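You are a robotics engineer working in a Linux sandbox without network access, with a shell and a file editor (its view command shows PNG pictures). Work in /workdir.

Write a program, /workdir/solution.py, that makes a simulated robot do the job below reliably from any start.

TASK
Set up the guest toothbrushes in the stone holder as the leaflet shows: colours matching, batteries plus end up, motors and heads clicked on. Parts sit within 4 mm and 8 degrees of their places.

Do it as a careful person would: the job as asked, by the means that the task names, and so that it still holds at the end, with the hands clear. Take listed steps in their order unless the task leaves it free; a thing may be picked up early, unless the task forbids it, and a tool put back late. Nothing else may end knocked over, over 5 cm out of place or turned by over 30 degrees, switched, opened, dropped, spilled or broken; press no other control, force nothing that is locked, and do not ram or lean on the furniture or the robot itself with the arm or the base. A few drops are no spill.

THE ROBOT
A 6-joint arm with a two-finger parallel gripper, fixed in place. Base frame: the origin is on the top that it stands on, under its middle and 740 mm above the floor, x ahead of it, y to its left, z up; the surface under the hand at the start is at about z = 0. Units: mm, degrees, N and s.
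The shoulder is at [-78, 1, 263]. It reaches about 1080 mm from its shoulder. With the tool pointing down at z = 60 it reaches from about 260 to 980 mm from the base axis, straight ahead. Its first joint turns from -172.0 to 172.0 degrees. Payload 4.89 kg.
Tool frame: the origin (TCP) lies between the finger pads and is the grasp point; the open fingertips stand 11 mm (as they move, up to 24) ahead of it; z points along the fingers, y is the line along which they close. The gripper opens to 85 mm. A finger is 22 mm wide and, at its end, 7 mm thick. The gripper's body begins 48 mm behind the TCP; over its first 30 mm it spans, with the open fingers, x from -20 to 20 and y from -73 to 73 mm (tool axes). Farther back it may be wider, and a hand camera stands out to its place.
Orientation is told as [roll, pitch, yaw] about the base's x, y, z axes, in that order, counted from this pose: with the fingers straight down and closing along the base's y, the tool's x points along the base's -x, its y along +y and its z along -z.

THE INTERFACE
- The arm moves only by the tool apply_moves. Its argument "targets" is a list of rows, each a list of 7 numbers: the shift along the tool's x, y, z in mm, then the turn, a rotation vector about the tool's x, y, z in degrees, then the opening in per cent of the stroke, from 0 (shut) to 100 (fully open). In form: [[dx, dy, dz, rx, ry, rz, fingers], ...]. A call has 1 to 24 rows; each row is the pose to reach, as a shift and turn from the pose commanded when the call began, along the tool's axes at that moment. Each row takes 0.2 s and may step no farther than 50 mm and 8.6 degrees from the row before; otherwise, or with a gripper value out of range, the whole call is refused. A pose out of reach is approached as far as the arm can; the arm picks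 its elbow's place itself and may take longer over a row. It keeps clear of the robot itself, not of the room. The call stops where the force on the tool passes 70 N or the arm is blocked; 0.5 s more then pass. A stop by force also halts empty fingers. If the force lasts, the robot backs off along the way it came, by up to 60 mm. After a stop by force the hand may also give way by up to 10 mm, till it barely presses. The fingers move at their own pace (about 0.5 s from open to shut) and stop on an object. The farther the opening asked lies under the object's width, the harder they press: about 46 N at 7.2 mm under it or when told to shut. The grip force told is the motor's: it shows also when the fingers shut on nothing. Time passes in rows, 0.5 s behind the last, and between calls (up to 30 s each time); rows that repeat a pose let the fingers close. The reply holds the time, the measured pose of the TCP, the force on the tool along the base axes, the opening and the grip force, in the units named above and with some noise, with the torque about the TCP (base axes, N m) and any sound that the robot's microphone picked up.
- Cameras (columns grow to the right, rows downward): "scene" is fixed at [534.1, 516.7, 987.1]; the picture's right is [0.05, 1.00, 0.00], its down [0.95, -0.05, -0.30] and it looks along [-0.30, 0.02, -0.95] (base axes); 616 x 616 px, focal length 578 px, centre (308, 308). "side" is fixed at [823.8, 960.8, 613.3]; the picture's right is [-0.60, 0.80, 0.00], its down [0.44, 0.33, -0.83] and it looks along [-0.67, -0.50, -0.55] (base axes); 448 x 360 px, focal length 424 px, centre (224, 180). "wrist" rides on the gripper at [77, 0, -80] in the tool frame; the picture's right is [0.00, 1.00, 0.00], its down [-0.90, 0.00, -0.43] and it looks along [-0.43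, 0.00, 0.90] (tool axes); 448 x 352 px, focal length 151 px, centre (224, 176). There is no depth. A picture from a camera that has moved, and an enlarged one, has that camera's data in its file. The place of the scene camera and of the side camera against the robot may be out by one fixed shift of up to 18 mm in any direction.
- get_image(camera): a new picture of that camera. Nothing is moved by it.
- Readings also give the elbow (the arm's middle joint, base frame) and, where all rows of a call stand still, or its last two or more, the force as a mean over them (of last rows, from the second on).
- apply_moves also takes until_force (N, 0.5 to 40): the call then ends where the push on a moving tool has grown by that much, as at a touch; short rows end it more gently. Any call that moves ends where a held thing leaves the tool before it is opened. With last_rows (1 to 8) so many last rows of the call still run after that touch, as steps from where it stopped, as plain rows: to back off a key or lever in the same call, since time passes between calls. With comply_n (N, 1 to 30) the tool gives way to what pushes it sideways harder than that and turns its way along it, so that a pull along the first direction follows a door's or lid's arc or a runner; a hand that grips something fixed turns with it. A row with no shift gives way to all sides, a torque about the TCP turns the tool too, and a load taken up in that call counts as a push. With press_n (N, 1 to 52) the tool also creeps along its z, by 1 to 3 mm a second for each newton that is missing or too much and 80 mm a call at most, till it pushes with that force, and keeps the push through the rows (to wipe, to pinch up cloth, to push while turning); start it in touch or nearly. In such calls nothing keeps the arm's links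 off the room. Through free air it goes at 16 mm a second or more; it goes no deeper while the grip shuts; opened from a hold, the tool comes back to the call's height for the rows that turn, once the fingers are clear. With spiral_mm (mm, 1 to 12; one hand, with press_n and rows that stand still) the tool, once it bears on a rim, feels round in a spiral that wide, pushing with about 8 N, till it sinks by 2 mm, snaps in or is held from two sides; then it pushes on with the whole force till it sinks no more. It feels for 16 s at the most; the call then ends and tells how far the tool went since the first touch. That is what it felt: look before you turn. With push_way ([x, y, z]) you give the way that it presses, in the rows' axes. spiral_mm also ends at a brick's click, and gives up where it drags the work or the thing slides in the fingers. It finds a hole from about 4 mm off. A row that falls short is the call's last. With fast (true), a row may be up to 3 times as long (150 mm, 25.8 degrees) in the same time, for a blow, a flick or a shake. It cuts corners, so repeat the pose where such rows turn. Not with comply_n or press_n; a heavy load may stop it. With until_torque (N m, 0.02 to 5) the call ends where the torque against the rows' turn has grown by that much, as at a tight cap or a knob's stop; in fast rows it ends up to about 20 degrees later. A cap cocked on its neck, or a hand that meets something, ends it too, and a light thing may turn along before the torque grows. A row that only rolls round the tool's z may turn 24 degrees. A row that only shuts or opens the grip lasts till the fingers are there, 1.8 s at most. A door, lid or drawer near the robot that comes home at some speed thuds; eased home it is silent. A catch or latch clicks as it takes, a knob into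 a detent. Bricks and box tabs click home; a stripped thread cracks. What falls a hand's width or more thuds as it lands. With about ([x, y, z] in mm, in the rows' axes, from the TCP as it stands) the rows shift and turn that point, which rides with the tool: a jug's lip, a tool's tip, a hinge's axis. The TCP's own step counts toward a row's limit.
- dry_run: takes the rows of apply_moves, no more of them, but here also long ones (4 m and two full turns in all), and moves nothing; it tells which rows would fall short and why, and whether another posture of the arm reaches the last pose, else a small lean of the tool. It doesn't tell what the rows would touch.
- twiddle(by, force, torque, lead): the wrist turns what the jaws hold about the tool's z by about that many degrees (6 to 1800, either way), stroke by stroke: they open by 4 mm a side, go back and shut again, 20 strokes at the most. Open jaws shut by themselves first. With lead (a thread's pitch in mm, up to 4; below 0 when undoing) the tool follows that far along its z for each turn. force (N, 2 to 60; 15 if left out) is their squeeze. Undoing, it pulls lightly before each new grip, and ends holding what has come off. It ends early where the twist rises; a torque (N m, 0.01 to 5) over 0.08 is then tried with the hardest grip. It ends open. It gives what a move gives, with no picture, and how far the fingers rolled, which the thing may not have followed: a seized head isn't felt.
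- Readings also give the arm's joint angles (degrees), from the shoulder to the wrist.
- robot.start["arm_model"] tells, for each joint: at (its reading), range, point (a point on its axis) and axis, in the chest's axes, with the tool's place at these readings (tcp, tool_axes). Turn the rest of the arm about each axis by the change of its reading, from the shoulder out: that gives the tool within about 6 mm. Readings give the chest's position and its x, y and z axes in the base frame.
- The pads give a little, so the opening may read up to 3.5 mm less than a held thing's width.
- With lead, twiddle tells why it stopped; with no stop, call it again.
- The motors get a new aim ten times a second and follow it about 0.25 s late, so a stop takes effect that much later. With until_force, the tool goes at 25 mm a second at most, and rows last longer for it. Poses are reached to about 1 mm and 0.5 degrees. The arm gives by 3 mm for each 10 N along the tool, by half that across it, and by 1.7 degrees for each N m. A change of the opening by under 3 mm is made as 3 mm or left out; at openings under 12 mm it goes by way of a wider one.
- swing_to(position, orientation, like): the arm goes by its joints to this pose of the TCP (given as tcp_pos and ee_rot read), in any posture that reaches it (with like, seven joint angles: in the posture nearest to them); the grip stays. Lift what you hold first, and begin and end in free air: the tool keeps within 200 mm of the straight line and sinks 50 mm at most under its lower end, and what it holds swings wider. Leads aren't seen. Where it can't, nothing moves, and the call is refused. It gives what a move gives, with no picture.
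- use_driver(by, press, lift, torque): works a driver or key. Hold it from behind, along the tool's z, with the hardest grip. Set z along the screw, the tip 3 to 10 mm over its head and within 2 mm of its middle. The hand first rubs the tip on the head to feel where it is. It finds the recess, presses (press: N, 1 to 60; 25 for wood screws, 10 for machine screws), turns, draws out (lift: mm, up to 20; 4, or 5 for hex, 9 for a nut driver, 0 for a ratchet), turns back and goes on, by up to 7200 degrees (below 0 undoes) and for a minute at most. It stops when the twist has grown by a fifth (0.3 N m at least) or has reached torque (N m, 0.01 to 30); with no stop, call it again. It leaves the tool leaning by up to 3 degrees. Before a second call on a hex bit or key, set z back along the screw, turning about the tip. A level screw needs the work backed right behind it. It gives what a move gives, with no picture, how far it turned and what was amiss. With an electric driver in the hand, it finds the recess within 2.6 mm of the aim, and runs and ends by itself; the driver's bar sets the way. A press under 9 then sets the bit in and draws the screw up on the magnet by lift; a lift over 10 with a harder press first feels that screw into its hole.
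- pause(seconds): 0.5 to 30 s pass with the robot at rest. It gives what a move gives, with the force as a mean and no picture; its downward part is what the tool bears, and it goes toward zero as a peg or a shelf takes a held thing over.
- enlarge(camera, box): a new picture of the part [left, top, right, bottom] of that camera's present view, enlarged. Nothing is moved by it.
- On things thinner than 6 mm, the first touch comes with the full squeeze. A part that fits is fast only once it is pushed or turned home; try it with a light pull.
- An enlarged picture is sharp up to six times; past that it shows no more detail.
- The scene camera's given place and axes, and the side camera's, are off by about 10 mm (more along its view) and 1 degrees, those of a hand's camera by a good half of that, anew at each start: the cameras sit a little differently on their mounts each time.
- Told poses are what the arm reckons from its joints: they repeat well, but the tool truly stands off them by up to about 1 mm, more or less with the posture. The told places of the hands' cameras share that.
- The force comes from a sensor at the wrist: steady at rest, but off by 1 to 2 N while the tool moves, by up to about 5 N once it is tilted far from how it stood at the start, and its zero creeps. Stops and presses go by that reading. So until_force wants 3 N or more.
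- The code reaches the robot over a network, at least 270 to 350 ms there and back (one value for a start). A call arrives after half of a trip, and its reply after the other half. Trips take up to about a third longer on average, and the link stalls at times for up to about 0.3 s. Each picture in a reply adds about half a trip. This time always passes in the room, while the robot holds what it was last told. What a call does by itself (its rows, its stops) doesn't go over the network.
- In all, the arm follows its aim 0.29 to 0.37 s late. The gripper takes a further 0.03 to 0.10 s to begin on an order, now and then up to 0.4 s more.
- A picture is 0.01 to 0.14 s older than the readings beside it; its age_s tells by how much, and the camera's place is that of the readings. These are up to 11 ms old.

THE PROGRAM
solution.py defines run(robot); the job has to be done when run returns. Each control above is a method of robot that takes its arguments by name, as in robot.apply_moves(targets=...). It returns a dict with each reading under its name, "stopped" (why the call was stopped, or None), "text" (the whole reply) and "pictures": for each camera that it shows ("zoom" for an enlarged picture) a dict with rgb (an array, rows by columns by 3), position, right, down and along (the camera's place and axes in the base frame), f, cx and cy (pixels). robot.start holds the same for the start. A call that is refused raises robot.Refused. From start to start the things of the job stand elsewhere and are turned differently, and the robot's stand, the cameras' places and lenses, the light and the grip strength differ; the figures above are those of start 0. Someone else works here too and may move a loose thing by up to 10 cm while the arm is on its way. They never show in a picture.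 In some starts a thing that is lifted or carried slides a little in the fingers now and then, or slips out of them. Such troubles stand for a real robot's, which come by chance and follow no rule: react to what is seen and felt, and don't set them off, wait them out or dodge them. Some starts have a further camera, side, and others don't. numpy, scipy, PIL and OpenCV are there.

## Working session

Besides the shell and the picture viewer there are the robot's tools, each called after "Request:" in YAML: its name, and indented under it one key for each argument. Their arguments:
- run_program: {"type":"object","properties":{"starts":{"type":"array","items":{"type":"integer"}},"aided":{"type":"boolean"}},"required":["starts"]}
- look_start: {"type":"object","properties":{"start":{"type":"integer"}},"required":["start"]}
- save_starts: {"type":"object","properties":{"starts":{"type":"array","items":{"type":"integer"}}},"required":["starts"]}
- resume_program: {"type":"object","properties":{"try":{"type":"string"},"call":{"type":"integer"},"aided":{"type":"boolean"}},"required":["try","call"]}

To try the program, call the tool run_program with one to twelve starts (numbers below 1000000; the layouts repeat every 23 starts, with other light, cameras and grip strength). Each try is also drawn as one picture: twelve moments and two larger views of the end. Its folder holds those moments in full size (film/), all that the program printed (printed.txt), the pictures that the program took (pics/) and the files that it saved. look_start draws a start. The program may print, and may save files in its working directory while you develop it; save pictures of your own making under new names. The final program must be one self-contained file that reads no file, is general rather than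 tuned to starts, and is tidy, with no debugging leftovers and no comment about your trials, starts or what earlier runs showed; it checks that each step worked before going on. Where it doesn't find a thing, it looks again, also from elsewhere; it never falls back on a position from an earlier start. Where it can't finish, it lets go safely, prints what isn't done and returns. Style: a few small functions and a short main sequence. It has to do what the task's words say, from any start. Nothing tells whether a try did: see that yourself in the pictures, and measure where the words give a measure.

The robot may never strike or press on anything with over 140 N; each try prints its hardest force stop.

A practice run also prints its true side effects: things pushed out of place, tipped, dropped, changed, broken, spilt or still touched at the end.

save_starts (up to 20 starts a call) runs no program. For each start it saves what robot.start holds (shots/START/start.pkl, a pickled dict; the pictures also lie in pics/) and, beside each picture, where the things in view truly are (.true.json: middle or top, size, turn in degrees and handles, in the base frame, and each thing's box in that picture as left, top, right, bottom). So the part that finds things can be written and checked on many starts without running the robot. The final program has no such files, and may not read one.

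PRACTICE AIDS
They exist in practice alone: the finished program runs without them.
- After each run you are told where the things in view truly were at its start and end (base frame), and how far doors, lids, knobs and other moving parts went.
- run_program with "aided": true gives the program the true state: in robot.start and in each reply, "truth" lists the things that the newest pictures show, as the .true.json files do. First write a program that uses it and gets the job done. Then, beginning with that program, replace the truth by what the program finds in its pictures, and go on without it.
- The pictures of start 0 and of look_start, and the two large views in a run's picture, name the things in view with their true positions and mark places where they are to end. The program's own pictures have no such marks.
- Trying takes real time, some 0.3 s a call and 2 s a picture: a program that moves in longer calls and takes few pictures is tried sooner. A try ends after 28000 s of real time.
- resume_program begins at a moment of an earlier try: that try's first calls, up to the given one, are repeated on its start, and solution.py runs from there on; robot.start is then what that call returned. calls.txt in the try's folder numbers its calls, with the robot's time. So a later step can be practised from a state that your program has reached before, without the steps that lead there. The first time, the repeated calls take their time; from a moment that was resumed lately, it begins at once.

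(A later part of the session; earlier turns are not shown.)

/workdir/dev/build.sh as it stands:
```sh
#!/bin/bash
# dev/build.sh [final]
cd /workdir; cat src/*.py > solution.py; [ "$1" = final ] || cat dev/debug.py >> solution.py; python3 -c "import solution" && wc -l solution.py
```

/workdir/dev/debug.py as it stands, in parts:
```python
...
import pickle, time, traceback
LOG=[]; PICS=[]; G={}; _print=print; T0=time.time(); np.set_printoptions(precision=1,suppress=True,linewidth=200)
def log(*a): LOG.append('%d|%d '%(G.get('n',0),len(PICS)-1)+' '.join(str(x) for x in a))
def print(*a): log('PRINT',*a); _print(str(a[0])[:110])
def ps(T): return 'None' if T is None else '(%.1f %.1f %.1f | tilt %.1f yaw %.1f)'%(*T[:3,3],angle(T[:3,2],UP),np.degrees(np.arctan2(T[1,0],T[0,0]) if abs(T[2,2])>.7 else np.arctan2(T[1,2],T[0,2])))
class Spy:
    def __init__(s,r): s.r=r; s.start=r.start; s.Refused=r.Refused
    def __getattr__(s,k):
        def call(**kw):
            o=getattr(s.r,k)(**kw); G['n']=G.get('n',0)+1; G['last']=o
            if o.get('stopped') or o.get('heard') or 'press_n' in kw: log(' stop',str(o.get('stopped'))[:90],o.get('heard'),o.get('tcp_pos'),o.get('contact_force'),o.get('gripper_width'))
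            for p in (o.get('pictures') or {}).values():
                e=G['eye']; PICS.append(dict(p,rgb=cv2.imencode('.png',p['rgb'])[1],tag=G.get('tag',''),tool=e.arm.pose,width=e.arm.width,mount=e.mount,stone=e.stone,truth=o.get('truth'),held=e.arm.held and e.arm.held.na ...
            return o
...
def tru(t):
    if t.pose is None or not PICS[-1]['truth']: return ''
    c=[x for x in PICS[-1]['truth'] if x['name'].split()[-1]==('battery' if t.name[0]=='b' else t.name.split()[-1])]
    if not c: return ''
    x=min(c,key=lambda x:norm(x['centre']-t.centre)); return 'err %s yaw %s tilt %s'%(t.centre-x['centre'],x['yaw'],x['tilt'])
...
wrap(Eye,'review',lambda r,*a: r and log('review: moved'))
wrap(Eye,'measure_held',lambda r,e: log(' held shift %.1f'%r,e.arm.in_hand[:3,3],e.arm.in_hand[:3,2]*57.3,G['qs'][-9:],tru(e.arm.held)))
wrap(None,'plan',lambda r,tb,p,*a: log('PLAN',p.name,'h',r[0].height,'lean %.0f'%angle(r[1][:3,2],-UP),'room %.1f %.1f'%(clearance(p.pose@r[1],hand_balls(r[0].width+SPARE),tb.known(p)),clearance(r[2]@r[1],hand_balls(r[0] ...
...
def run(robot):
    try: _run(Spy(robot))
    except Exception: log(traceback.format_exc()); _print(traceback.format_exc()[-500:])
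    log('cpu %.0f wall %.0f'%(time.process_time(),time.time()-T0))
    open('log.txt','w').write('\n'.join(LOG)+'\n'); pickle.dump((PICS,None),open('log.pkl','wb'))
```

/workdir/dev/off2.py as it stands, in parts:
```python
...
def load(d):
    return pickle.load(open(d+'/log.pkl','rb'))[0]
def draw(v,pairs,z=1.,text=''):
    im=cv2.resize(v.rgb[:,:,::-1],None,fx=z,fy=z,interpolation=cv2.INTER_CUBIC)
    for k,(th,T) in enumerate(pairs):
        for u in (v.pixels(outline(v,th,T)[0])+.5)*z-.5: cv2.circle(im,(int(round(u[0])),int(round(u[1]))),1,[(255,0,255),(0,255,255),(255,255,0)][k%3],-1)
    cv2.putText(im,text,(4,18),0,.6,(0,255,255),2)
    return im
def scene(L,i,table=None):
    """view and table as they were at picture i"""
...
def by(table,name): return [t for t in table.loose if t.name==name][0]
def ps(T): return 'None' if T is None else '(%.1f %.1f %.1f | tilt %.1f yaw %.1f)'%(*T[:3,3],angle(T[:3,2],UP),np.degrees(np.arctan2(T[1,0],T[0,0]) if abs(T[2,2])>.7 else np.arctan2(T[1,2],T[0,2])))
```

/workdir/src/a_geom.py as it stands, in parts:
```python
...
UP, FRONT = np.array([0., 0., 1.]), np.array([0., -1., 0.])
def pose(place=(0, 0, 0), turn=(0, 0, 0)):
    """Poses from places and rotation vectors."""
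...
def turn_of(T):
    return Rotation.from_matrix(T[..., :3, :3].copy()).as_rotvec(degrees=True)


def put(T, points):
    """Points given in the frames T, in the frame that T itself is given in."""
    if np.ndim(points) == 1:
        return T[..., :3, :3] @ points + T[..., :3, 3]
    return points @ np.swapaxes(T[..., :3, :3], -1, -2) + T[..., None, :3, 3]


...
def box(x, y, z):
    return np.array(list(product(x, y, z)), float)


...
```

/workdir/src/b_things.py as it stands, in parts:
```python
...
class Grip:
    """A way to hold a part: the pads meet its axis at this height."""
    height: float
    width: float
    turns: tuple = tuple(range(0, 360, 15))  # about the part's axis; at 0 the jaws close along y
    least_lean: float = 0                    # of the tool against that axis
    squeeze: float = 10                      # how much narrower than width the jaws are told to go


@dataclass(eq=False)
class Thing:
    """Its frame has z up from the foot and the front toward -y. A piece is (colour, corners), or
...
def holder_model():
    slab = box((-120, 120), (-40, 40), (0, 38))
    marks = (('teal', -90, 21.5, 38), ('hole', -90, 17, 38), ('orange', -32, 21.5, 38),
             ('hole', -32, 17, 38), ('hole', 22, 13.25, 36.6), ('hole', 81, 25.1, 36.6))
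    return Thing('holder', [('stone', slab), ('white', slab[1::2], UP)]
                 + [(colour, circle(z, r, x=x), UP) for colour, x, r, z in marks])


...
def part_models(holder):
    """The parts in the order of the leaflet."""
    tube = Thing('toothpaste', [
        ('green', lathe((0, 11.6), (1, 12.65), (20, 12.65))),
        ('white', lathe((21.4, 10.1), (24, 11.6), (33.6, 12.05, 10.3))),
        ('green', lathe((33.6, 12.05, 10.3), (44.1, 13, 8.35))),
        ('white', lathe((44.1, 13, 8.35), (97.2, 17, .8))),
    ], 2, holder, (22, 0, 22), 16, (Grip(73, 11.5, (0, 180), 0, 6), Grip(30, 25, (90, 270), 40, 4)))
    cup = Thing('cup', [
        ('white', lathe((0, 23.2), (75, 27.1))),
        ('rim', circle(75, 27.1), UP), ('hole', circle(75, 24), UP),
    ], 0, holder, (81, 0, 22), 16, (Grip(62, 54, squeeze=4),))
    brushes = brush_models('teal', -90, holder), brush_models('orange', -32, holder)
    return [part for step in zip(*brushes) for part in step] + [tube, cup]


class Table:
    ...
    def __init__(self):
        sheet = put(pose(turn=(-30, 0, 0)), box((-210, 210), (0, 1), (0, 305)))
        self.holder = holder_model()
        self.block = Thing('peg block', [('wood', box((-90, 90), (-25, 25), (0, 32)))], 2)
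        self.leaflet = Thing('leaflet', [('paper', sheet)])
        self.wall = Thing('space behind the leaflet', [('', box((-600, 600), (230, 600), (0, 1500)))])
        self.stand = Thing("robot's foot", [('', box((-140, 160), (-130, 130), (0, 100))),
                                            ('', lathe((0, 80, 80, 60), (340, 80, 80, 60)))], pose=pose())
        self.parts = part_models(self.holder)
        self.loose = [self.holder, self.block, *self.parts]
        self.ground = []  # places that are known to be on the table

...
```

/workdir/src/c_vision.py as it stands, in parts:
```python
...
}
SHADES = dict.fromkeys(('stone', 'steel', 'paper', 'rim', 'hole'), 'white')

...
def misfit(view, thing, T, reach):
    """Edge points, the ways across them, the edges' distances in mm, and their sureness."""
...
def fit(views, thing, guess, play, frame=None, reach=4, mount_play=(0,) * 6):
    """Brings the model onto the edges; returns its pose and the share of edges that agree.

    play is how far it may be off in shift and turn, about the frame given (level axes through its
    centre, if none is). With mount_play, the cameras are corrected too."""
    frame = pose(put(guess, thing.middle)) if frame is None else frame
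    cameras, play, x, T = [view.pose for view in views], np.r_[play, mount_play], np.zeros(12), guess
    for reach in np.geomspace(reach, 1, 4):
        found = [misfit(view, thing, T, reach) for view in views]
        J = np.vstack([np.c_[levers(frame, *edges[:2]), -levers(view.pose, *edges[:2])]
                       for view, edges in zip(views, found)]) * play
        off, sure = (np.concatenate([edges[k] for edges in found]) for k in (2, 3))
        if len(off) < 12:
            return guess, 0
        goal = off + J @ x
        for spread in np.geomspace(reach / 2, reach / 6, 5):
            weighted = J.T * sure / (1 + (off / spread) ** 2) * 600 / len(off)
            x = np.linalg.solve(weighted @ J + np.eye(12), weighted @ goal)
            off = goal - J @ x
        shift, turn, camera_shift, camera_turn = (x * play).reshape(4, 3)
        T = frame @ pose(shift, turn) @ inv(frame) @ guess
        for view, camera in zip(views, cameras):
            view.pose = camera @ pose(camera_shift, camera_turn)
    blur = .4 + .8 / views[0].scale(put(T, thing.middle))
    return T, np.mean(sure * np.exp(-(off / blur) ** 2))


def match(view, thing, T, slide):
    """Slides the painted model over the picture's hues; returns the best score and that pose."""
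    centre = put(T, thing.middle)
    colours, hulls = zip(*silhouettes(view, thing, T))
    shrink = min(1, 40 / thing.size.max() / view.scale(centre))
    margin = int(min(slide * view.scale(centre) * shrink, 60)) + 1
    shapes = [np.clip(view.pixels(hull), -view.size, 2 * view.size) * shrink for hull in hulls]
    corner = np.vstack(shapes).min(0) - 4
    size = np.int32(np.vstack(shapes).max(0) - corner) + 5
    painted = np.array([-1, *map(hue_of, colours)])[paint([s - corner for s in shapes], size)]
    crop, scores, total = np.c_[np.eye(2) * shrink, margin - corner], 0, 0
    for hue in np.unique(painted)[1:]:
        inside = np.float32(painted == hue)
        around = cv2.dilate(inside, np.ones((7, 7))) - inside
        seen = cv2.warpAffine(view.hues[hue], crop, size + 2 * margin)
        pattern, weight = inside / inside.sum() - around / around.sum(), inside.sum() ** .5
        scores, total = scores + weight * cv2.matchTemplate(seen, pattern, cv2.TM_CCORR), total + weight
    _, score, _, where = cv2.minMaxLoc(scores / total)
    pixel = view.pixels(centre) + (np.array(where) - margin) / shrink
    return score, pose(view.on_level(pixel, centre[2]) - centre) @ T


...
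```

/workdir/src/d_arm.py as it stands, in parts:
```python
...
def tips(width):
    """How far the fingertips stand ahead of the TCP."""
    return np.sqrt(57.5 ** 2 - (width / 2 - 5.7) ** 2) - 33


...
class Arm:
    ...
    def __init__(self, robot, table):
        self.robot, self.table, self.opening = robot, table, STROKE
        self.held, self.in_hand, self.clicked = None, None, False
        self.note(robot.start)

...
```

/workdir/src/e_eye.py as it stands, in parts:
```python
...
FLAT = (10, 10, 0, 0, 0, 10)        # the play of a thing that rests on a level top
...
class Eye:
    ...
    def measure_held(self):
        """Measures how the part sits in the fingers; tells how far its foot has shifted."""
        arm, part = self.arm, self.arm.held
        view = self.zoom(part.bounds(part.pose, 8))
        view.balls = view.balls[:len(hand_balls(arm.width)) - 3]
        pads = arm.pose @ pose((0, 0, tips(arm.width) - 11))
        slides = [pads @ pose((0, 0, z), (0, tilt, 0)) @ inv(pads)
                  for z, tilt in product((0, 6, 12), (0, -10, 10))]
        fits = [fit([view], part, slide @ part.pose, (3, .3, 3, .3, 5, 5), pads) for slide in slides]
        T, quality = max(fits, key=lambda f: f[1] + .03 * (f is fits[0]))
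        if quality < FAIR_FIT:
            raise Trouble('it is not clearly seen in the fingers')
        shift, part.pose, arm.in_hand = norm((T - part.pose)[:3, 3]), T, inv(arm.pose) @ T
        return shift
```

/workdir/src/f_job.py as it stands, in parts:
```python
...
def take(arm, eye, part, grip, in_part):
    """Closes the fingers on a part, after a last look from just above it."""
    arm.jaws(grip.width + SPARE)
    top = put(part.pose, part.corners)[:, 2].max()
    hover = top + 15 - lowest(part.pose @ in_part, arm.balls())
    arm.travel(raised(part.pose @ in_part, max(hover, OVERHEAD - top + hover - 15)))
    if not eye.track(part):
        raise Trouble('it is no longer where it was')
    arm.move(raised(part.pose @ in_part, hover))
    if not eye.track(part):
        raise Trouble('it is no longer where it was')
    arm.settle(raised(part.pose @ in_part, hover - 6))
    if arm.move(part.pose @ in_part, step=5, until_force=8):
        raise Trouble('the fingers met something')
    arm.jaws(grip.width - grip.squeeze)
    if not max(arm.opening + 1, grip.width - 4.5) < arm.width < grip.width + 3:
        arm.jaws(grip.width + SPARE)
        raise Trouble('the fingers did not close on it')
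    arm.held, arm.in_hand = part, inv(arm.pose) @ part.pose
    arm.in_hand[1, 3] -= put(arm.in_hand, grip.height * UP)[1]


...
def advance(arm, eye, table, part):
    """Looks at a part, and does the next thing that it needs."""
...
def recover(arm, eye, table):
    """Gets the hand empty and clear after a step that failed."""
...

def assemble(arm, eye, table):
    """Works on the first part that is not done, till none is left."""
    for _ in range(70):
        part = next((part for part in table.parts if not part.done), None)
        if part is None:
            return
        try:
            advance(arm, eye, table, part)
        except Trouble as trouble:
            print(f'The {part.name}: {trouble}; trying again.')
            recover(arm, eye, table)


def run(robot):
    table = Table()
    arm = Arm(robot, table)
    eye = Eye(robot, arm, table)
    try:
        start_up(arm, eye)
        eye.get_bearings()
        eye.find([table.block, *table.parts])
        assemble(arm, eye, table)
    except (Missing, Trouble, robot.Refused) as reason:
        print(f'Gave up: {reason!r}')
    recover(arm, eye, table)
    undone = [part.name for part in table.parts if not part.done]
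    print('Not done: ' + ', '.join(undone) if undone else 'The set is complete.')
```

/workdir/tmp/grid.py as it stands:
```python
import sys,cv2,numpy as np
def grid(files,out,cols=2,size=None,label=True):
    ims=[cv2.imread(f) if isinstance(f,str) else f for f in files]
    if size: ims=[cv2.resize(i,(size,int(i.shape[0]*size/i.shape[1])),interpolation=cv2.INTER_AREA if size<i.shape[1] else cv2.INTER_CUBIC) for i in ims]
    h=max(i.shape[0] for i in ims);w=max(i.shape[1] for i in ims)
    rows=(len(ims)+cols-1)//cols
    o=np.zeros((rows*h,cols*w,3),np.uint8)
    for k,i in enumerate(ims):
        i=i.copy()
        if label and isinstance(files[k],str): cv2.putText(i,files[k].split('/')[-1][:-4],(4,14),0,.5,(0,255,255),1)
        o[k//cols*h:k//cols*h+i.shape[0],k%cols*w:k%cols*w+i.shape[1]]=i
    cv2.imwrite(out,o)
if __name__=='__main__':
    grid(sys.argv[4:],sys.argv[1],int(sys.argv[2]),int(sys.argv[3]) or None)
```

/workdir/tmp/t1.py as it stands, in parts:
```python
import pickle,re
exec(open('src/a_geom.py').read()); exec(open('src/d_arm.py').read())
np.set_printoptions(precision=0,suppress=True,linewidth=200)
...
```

View /workdir/tmp/a.png

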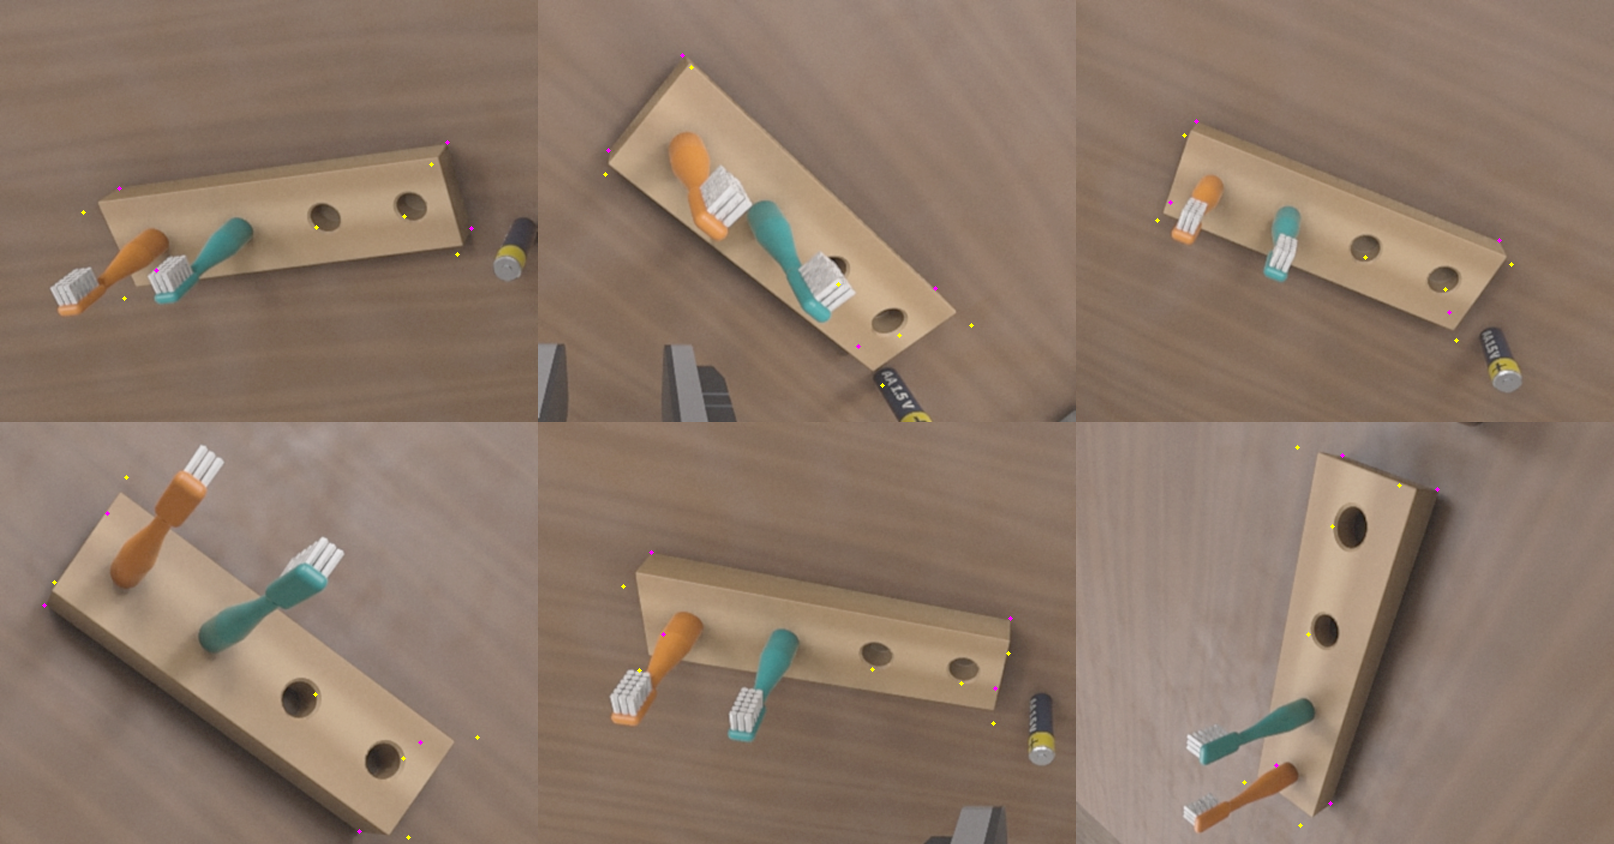

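```bash
cd /workdir && python3 - <<'EOF'
p='src/b_things.py'; s=open(p).read()
s=s.replace("""        self.holder = holder_model()
        self.block = Thing('peg block', [('wood', box((-90, 90), (-25, 25), (0, 32)))], 2)""","""        board = box((-90, 90), (-25, 25), (0, 20))
        self.holder = holder_model()
        self.block = Thing('peg block', [('board', board), ('wood', board[1::2], UP)], 2)""")
open(p,'w').write(s)
p='src/c_vision.py'; s=open(p).read()
s=s.replace("SHADES = dict.fromkeys(('stone', 'steel', 'paper', 'rim', 'hole'), 'white')","SHADES = {'board': 'wood', **dict.fromkeys(('stone', 'steel', 'paper', 'rim', 'hole'), 'white')}")
open(p,'w').write(s)
EOF
cat > dev/p1.py <<'EOF'
exec(open('dev/off2.py').read())
L=load('runs/015_start3'); ims=[]
for i in (14,73,75,77,81,83):
    v,tb=scene(L,i); t=tb.block
    T,q=fit([v],t,pose((270,793,0),(0,0,85)),FLAT); print(ps(T),q)
for i,l in enumerate(L):
    if l['tag']=='measure_held':
        v,tb=scene(L,i); t=by(tb,l['held']); pads=l['tool']@pose((0,0,tips(l['width'])-11))
        if i==151: t.pose=l['tool']@inv(L[149]['tool'])@L[149]['poses'][t.name]
        print(t.name)
        for z,tilt in ((0,0),(0,10),(6,0),(12,0)):
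            T,q=fit([v],t,pads@pose((0,0,z),(0,tilt,0))@inv(pads)@t.pose,(3,.3,3,.3,5,5),pads)
            D=inv(pads)@T@inv(t.pose)@pads; print('   ',z,tilt,D[:3,3],turn_of(D),'%.2f'%q)
        T,q=fit([v],t,t.pose,(3,1,3,1,5,5),pads); D=inv(pads)@T@inv(t.pose)@pads; print('  loose',D[:3,3],turn_of(D),'%.2f'%q)
        ims.append(draw(v,[(t,T)],1.2,str(i)))
grid([i[:,100:-100] for i in ims],'tmp/a.png',5)
EOF
python3 dev/p1.py
```

```text
(267.4 793.0 0.0 | tilt 0.0 yaw 85.8) 0.36836105323925766
(266.3 792.7 0.0 | tilt 0.0 yaw 84.7) 0.9375320442617789
(271.2 792.5 0.0 | tilt 0.0 yaw 84.7) 0.4781636458077001
(269.2 792.7 0.0 | tilt 0.0 yaw 87.2) 0.28784976953504915
(266.6 793.1 0.0 | tilt 0.0 yaw 84.7) 0.8450603582322422
(265.7 793.2 0.0 | tilt 0.0 yaw 84.6) 0.7201060167022575
teal handle
    0 0 [-0.34  0.06  0.34] [0.03 0.32 1.01] 0.75
    0 10 [ 2.34  0.09 -0.36] [-0.06  7.77  0.78] 0.53
    6 0 [-3.08 -0.02  4.7 ] [0.02 1.25 0.47] 0.61
    12 0 [ 1.01 -0.01  7.65] [ 0.01 -5.55  0.82] 0.40
  loose [-0.34  0.06  0.34] [0.13 0.33 0.54] 0.75
orange handle
    0 0 [-0.35  0.1  -0.39] [-0.16 -0.06 -0.22] 0.77
    0 10 [-1.48 -0.08  1.89] [ 0.19  9.18 -1.77] 0.49
    6 0 [-2.26  0.05  4.41] [ 0.01 -0.2  -0.82] 0.55
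    12 0 [-0.65  0.13 11.07] [ 0.02 -6.39  1.54] 0.37
  loose [-0.36  0.1  -0.39] [-0.22 -0.06 -0.07] 0.77
battery for the teal handle
    0 0 [0.51 0.8  0.16] [-0.05  0.01 -0.42] 0.77
    0 10 [0.46 0.83 0.22] [-0.11  0.1  -0.3 ] 0.78
    6 0 [-0.02  0.76  0.85] [-0.07  0.26 -2.17] 0.77
    12 0 [-2.33  0.59 11.14] [-0.29  4.04 -4.04] 0.39
  loose [ 0.93  1.16 -0.44] [ 0.45 -0.14  0.28] 0.82
battery for the orange handle
    0 0 [-0.14  0.17 -0.03] [ 0.05 -0.12 -0.51] 0.59
    0 10 [-0.71  0.16  0.56] [-0.02  4.16 -0.28] 0.44
    6 0 [-0.66  0.14  0.64] [ 0.06  0.11 -0.61] 0.59
    12 0 [ 1.48  0.05 13.27] [ 0.01 -7.28  1.62] 0.28
  loose [-0.16  0.28 -0.01] [ 0.27 -0.11 -0.31] 0.59
teal motor
    0 0 [-0.38  0.14  0.41] [-0.03 -0.01  0.66] 0.63
    0 10 [-0.34  0.17  0.36] [-0.08 -0.46  0.57] 0.63
    6 0 [-1.25  0.07  2.49] [-0.02 -0.69  1.66] 0.53
    12 0 [4.21 0.15 8.45] [-0.03 -6.8   0.42] 0.35
  loose [-0.36  0.18  0.39] [-0.13 -0.09  0.6 ] 0.63
teal motor
    0 0 [0.5  0.36 0.25] [ 0.23  0.02 -0.12] 0.68
    0 10 [0.47 0.36 0.32] [ 0.23  0.14 -0.11] 0.68
    6 0 [-3.55  0.26  7.17] [-0.01  1.97 -2.54] 0.47
    12 0 [0.88 0.2  9.65] [-0.09 -5.25 -0.94] 0.38
  loose [0.56 0.45 0.16] [ 0.39 -0.02 -0.54] 0.69
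orange motor
    0 0 [-0.67  0.26  0.36] [-0.04  0.45  0.61] 0.64
    0 10 [-0.67  0.2   0.48] [-0.12  2.72  1.07] 0.58
    6 0 [-2.06  0.14  3.38] [-0.03  2.13  1.7 ] 0.50
    12 0 [3.26 0.22 6.9 ] [-0.04 -3.07  1.53] 0.33
  loose [-0.66  0.34  0.34] [-0.14  0.18  0.55] 0.63
orange motor
    0 0 [ 0.36  0.26 -0.12] [ 0.54 -0.2  -3.25] 0.69
    0 10 [ 0.31  0.27 -0.06] [ 0.63 -0.16 -3.31] 0.70
    6 0 [-4.33 -0.09  7.65] [ 0.09  1.8  -3.18] 0.59
    12 0 [0.95 0.01 7.71] [ 0.13 -5.51  5.89] 0.41
  loose [ 0.38  0.34 -0.14] [ 0.87 -0.23 -3.43] 0.72
teal head
    0 0 [ 1.14  0.05 -1.09] [ 0.19 -0.49  1.37] 0.73
    0 10 [ 1.13  0.02 -1.07] [ 0.14 -0.49  1.48] 0.73
    6 0 [ 3.65 -0.02  2.35] [ 0.11 -4.13  3.  ] 0.57
    12 0 [ 2.35 -0.14 10.61] [ 0.09 -6.1   2.92] 0.45
  loose [ 1.    0.14 -0.92] [ 0.32 -0.42  0.82] 0.74
orange head
    0 0 [ 0.95  0.06 -0.89] [ 0.15 -0.61  0.61] 0.64
    0 10 [ 0.76  0.03 -0.66] [ 0.1  -0.52  0.67] 0.64
    6 0 [ 2.31 -0.07  3.95] [ 0.14 -3.79  2.01] 0.54
    12 0 [ 1.2  -0.17  9.35] [ 0.15 -4.87  1.75] 0.48
  loose [ 0.68  0.23 -0.56] [ 0.4  -0.5  -0.51] 0.67
toothpaste
    0 0 [-4.41  0.32  8.23] [ 0.02  1.9  -5.22] 0.62
    0 10 [-3.16 -0.42  4.12] [-0.06  4.98  2.86] 0.36
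    6 0 [-5.95 -0.03 10.87] [ 0.15  2.63 -2.  ] 0.66
    12 0 [ 3.74 -0.36 17.4 ] [ 0.24 -8.18 -2.64] 0.46
  loose [-3.66  0.64  6.23] [ 0.99  1.88 -4.07] 0.62
toothpaste
    0 0 [-4.77 -0.07 10.3 ] [ 0.23  2.21 -0.89] 0.65
    0 10 [-4.77 -0.01 10.21] [ 0.16  2.7  -0.29] 0.59
    6 0 [-5.8  -0.08 12.05] [ 0.22  2.81 -1.03] 0.69
    12 0 [-6.69 -0.13 14.03] [ 0.21  2.68 -1.43] 0.72
  loose [-4.85  0.15 10.32] [ 0.98  2.24 -0.21] 0.66
```

View /workdir/tmp/a.png

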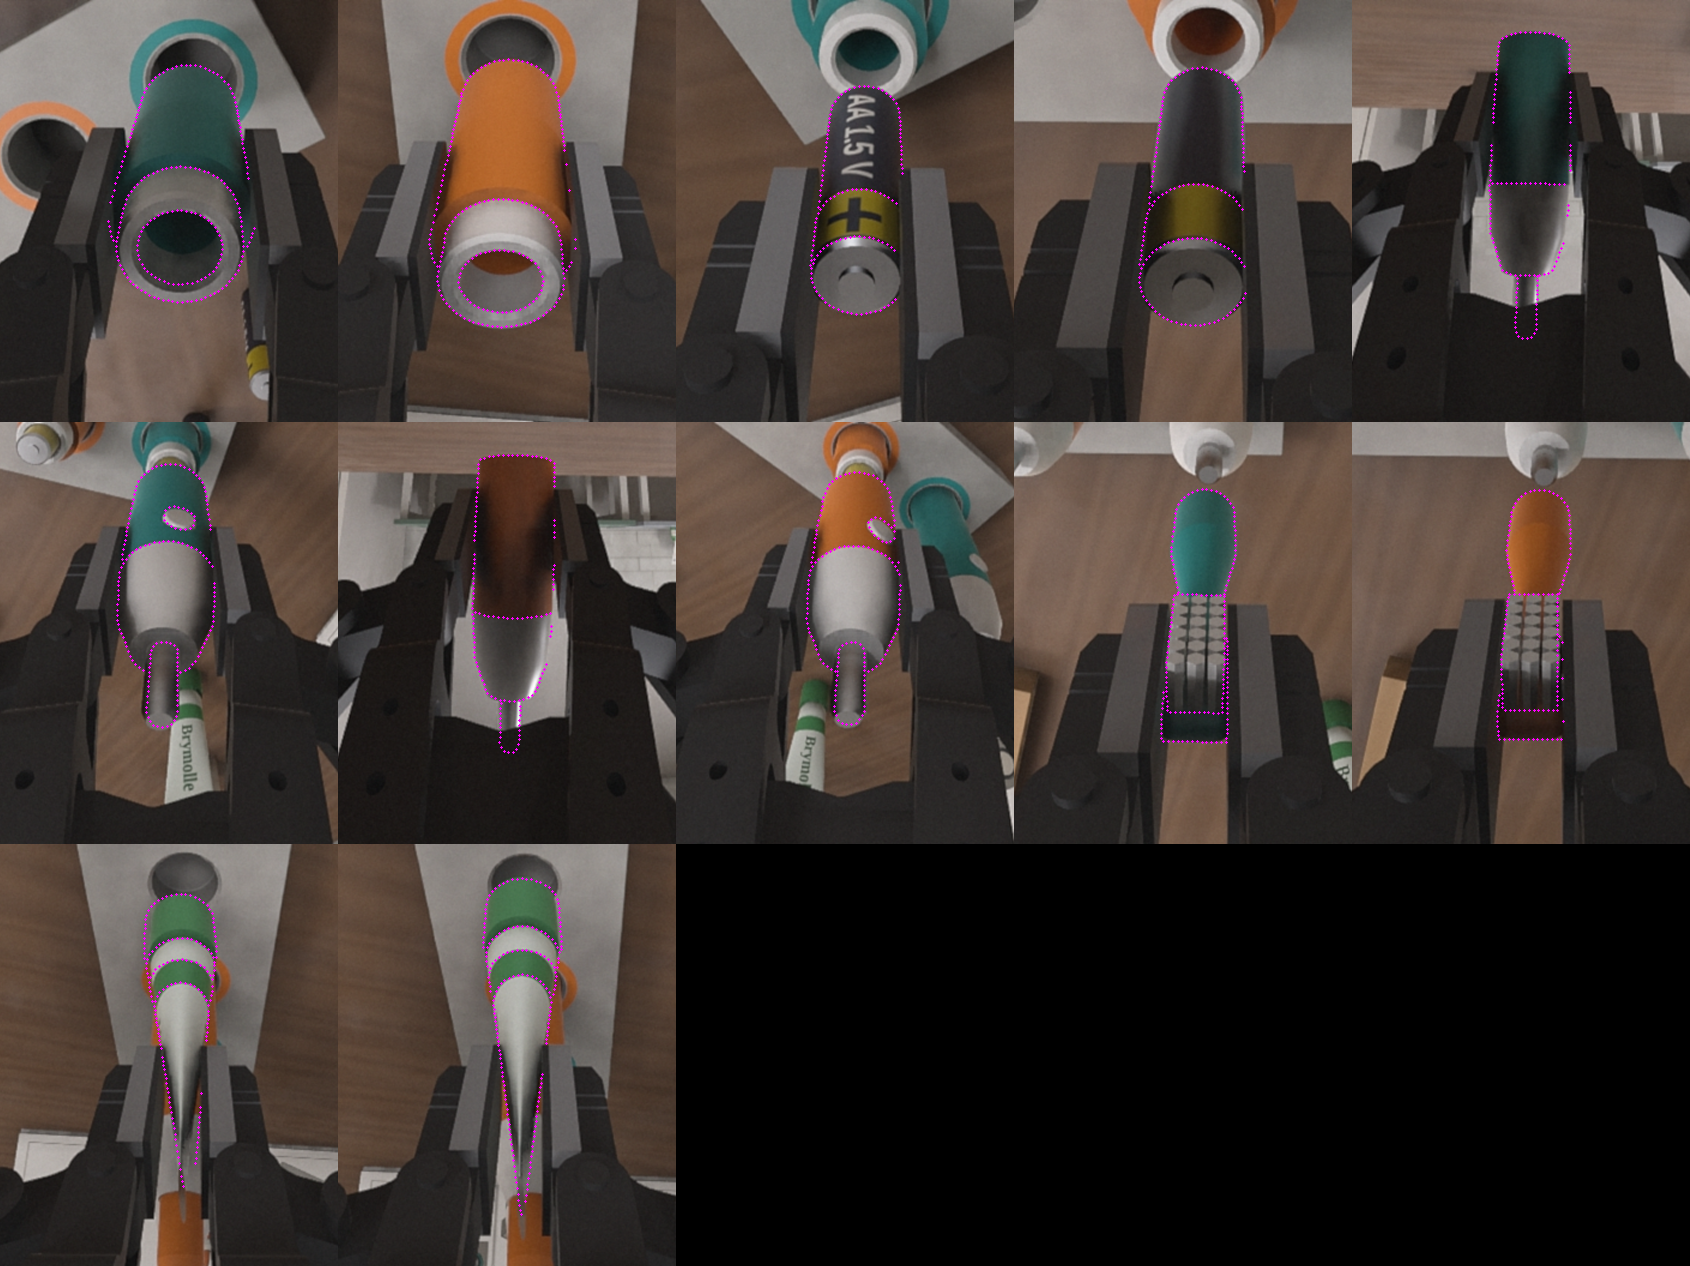

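```bash
cd /workdir && python3 - <<'EOF'
p='src/c_vision.py'; s=open(p).read()
s=s.replace("""    frame = pose(put(guess, thing.middle)) if frame is None else frame
""","""    frame = pose(put(guess, thing.middle)) if frame is None else frame
    play = np.multiply(play, 1 if thing.grips else (1, 1, 0, 0, 0, 1))
""")
s=s.replace('''def match(view, thing, T, slide):''','''def agreement(view, thing, T, way):
    """The share of edges that agree with a pose, of those that run along the way given."""
    _, across, off, sure = misfit(view, thing, T, 1)
    return np.average(np.r_[0, sure * np.exp(-(off / .7) ** 2)], weights=np.r_[1, abs(across @ way) < .7])


def match(view, thing, T, slide):''')
open(p,'w').write(s)
EOF
cat > dev/p1.py <<'EOF'
exec(open('dev/off2.py').read())
L=load('runs/015_start3'); ims=[]
for i,l in enumerate(L):
    if l['tag']=='measure_held':
        v,tb=scene(L,i); t=by(tb,l['held']); pads=l['tool']@pose((0,0,tips(l['width'])-11))
        if i==151: t.pose=l['tool']@inv(L[149]['tool'])@L[149]['poses'][t.name]
        r=[]
        for x,z,tilt in ((0,0,0),(0,-2,0),(0,-4,0),(0,-8,0),(2,0,0),(0,0,3),(0,0,6),(0,0,-6)):
            T,q=fit([v],t,pads@pose((x,0,z),(0,tilt,0))@inv(pads)@t.pose,(.05,.3,.05,.3,.05,5),pads,reach=2)
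            D=inv(pads)@T@inv(t.pose)@pads
            r.append(agreement(v,t,T,pads[:3,1]))
            if len(r)==1: print(t.name[:12],D[:3,3],turn_of(D),'%.2f'%q,end=' ')
        print(np.array(r))
EOF
python3 dev/p1.py
```

```text
teal handle [-0.01  0.08 -0.01] [0.03 0.01 1.03] 0.74 [0.83 0.32 0.24 0.15 0.25 0.42 0.33 0.24]
orange handl [-0.03  0.12 -0.02] [-0.11 -0.   -0.34] 0.62 [0.58 0.34 0.31 0.15 0.32 0.58 0.5  0.33]
battery for  [0.04 0.68 0.03] [-0.07  0.01 -7.48] 0.57 [0.68 0.36 0.21 0.25 0.23 0.59 0.77 0.56]
battery for  [-0.03  0.14 -0.02] [ 0.01 -0.    0.71] 0.57 [0.85 0.4  0.2  0.28 0.16 0.72 0.58 0.64]
teal motor [-0.01  0.16 -0.  ] [-0.03 -0.    0.51] 0.61 [0.77 0.22 0.11 0.16 0.09 0.58 0.41 0.34]
teal motor [0.01 0.44 0.01] [ 0.29  0.   -0.83] 0.63 [0.62 0.15 0.17 0.26 0.21 0.24 0.27 0.43]
orange motor [-0.02  0.27 -0.01] [-0.04  0.    0.4 ] 0.60 [0.63 0.3  0.13 0.16 0.12 0.5  0.52 0.4 ]
orange motor [0.02 0.23 0.01] [ 0.46  0.   -3.77] 0.68 [0.81 0.19 0.12 0.2  0.17 0.27 0.26 0.34]
teal head [0.02 0.02 0.01] [0.2  0.01 1.11] 0.70 [0.63 0.27 0.18 0.26 0.17 0.33 0.28 0.41]
orange head [0.01 0.04 0.  ] [ 0.16 -0.    0.21] 0.61 [0.52 0.27 0.16 0.24 0.1  0.25 0.24 0.29]
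toothpaste [-0.01 -0.04 -0.  ] [ 0.06 -0.    2.53] 0.46 [0.54 0.66 0.29 0.18 0.09 0.08 0.07 0.2 ]
toothpaste [ 0.01 -0.22  0.  ] [0.03 0.   2.12] 0.48 [0.7  0.38 0.24 0.2  0.09 0.23 0.11 0.11]
```

```bash
cd /workdir && python3 - <<'EOF'
p='src/b_things.py'; s=open(p).read()
s=s.replace("""    squeeze: float = 10                      # how much narrower than width the jaws are told to go
""","""    squeeze: float = 10                      # how much narrower than width the jaws are told to go
    taper: float = 0                         # how much thinner the part gets with each mm of height
""")
s=s.replace("Grip(73, 11.5, (0, 180), 0, 6)","Grip(73, 11.5, (0, 180), 0, 6, .285)")
open(p,'w').write(s)
p='src/e_eye.py'; s=open(p).read()
a=s.index("        pads = arm.pose @"); b=s.index("        T, quality = max(fits, key=lambda f: f[1] + .03")
s=s[:a]+"""        lean = np.degrees(np.arctan2(arm.in_hand[0, 2], arm.in_hand[2, 2]))
        pads = arm.pose @ pose((0, 0, tips(arm.width) - 11), (0, lean, 0))
        drops, play = (0, 6, 12), (3, .3, 3, .3, 5, 5)
        if arm.grip.taper:  # the jaws tell how far it has slid
            drops, play = [(arm.gripped - arm.width) / arm.grip.taper], (1, .3, .1, .3, 5, 1)
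        slides = [pads @ pose(-drop * UP, (0, tilt, 0)) @ inv(pads)
                  for drop, tilt in product(drops, (0, -6, 6, -14, 14))]
        fits = [fit([view], part, slide @ part.pose, play, pads) for slide in slides]
        arm.gripped = arm.width
"""+s[b:]
open(p,'w').write(s)
p='src/d_arm.py'; s=open(p).read()
s=s.replace("""        self.held, self.in_hand, self.clicked = None, None, False
""","""        self.held = self.grip = self.gripped = self.in_hand = None
        self.clicked = False
""")
open(p,'w').write(s)
p='src/f_job.py'; s=open(p).read()
s=s.replace("""    arm.held, arm.in_hand = part, inv(arm.pose) @ part.pose
""","""    arm.held, arm.grip, arm.gripped, arm.in_hand = part, grip, arm.width, inv(arm.pose) @ part.pose
""")
a=s.index("def assemble"); b=s.index("def run(robot)")
s=s[:a]+'''def assemble(arm, eye, table):
    """Works on the first part that is not done, till none is left that can be."""
    steps = dict.fromkeys(table.parts, 12)
    while True:
        part = next((part for part in table.parts if steps[part] and not part.done
                     and (part.base.done or part.base is table.holder)), None)
        if part is None:
            return
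        steps[part] -= 1
        try:
            advance(arm, eye, table, part)
        except Trouble as trouble:
            print(f'The {part.name}: {trouble}.')
            recover(arm, eye, table)


'''+s[b:]
open(p,'w').write(s)
p='dev/debug.py'; s=open(p).read()
s=s.replace("def print(*a): log('PRINT',*a); _print(str(a[0])[:110])","""def print(*a):
    log('PRINT',*a); G['p']=G.get('p',0)+1
    if G['p']<4 or a[0][:4] in('Not ','Gave') or 'complete' in a[0]: _print(str(a[0])[:100])""")
s=s.replace("""G['qs'][-9:],tru(e.arm.held)))""","""e.arm.width,G['qs'][-15::5],max(G['qs'][-5 if e.arm.grip.taper else -15:]),tru(e.arm.held)))""")
s=s.replace("str(o.get('stopped'))[:90]","str(o.get('stopped'))[:90].replace('the force on the tool changed by as much as was asked; the commanded','touch')")
s=s.replace("G['last']=o\n","G['last']=o; CALLS.append((k,kw,{a:b for a,b in o.items() if a not in('pictures','text','truth')}))\n").replace("PICS=[];","PICS=[]; CALLS=[];").replace("(PICS,None)","(PICS,CALLS)")
open(p,'w').write(s)
EOF
dev/build.sh
```

```text
1301 solution.py
```

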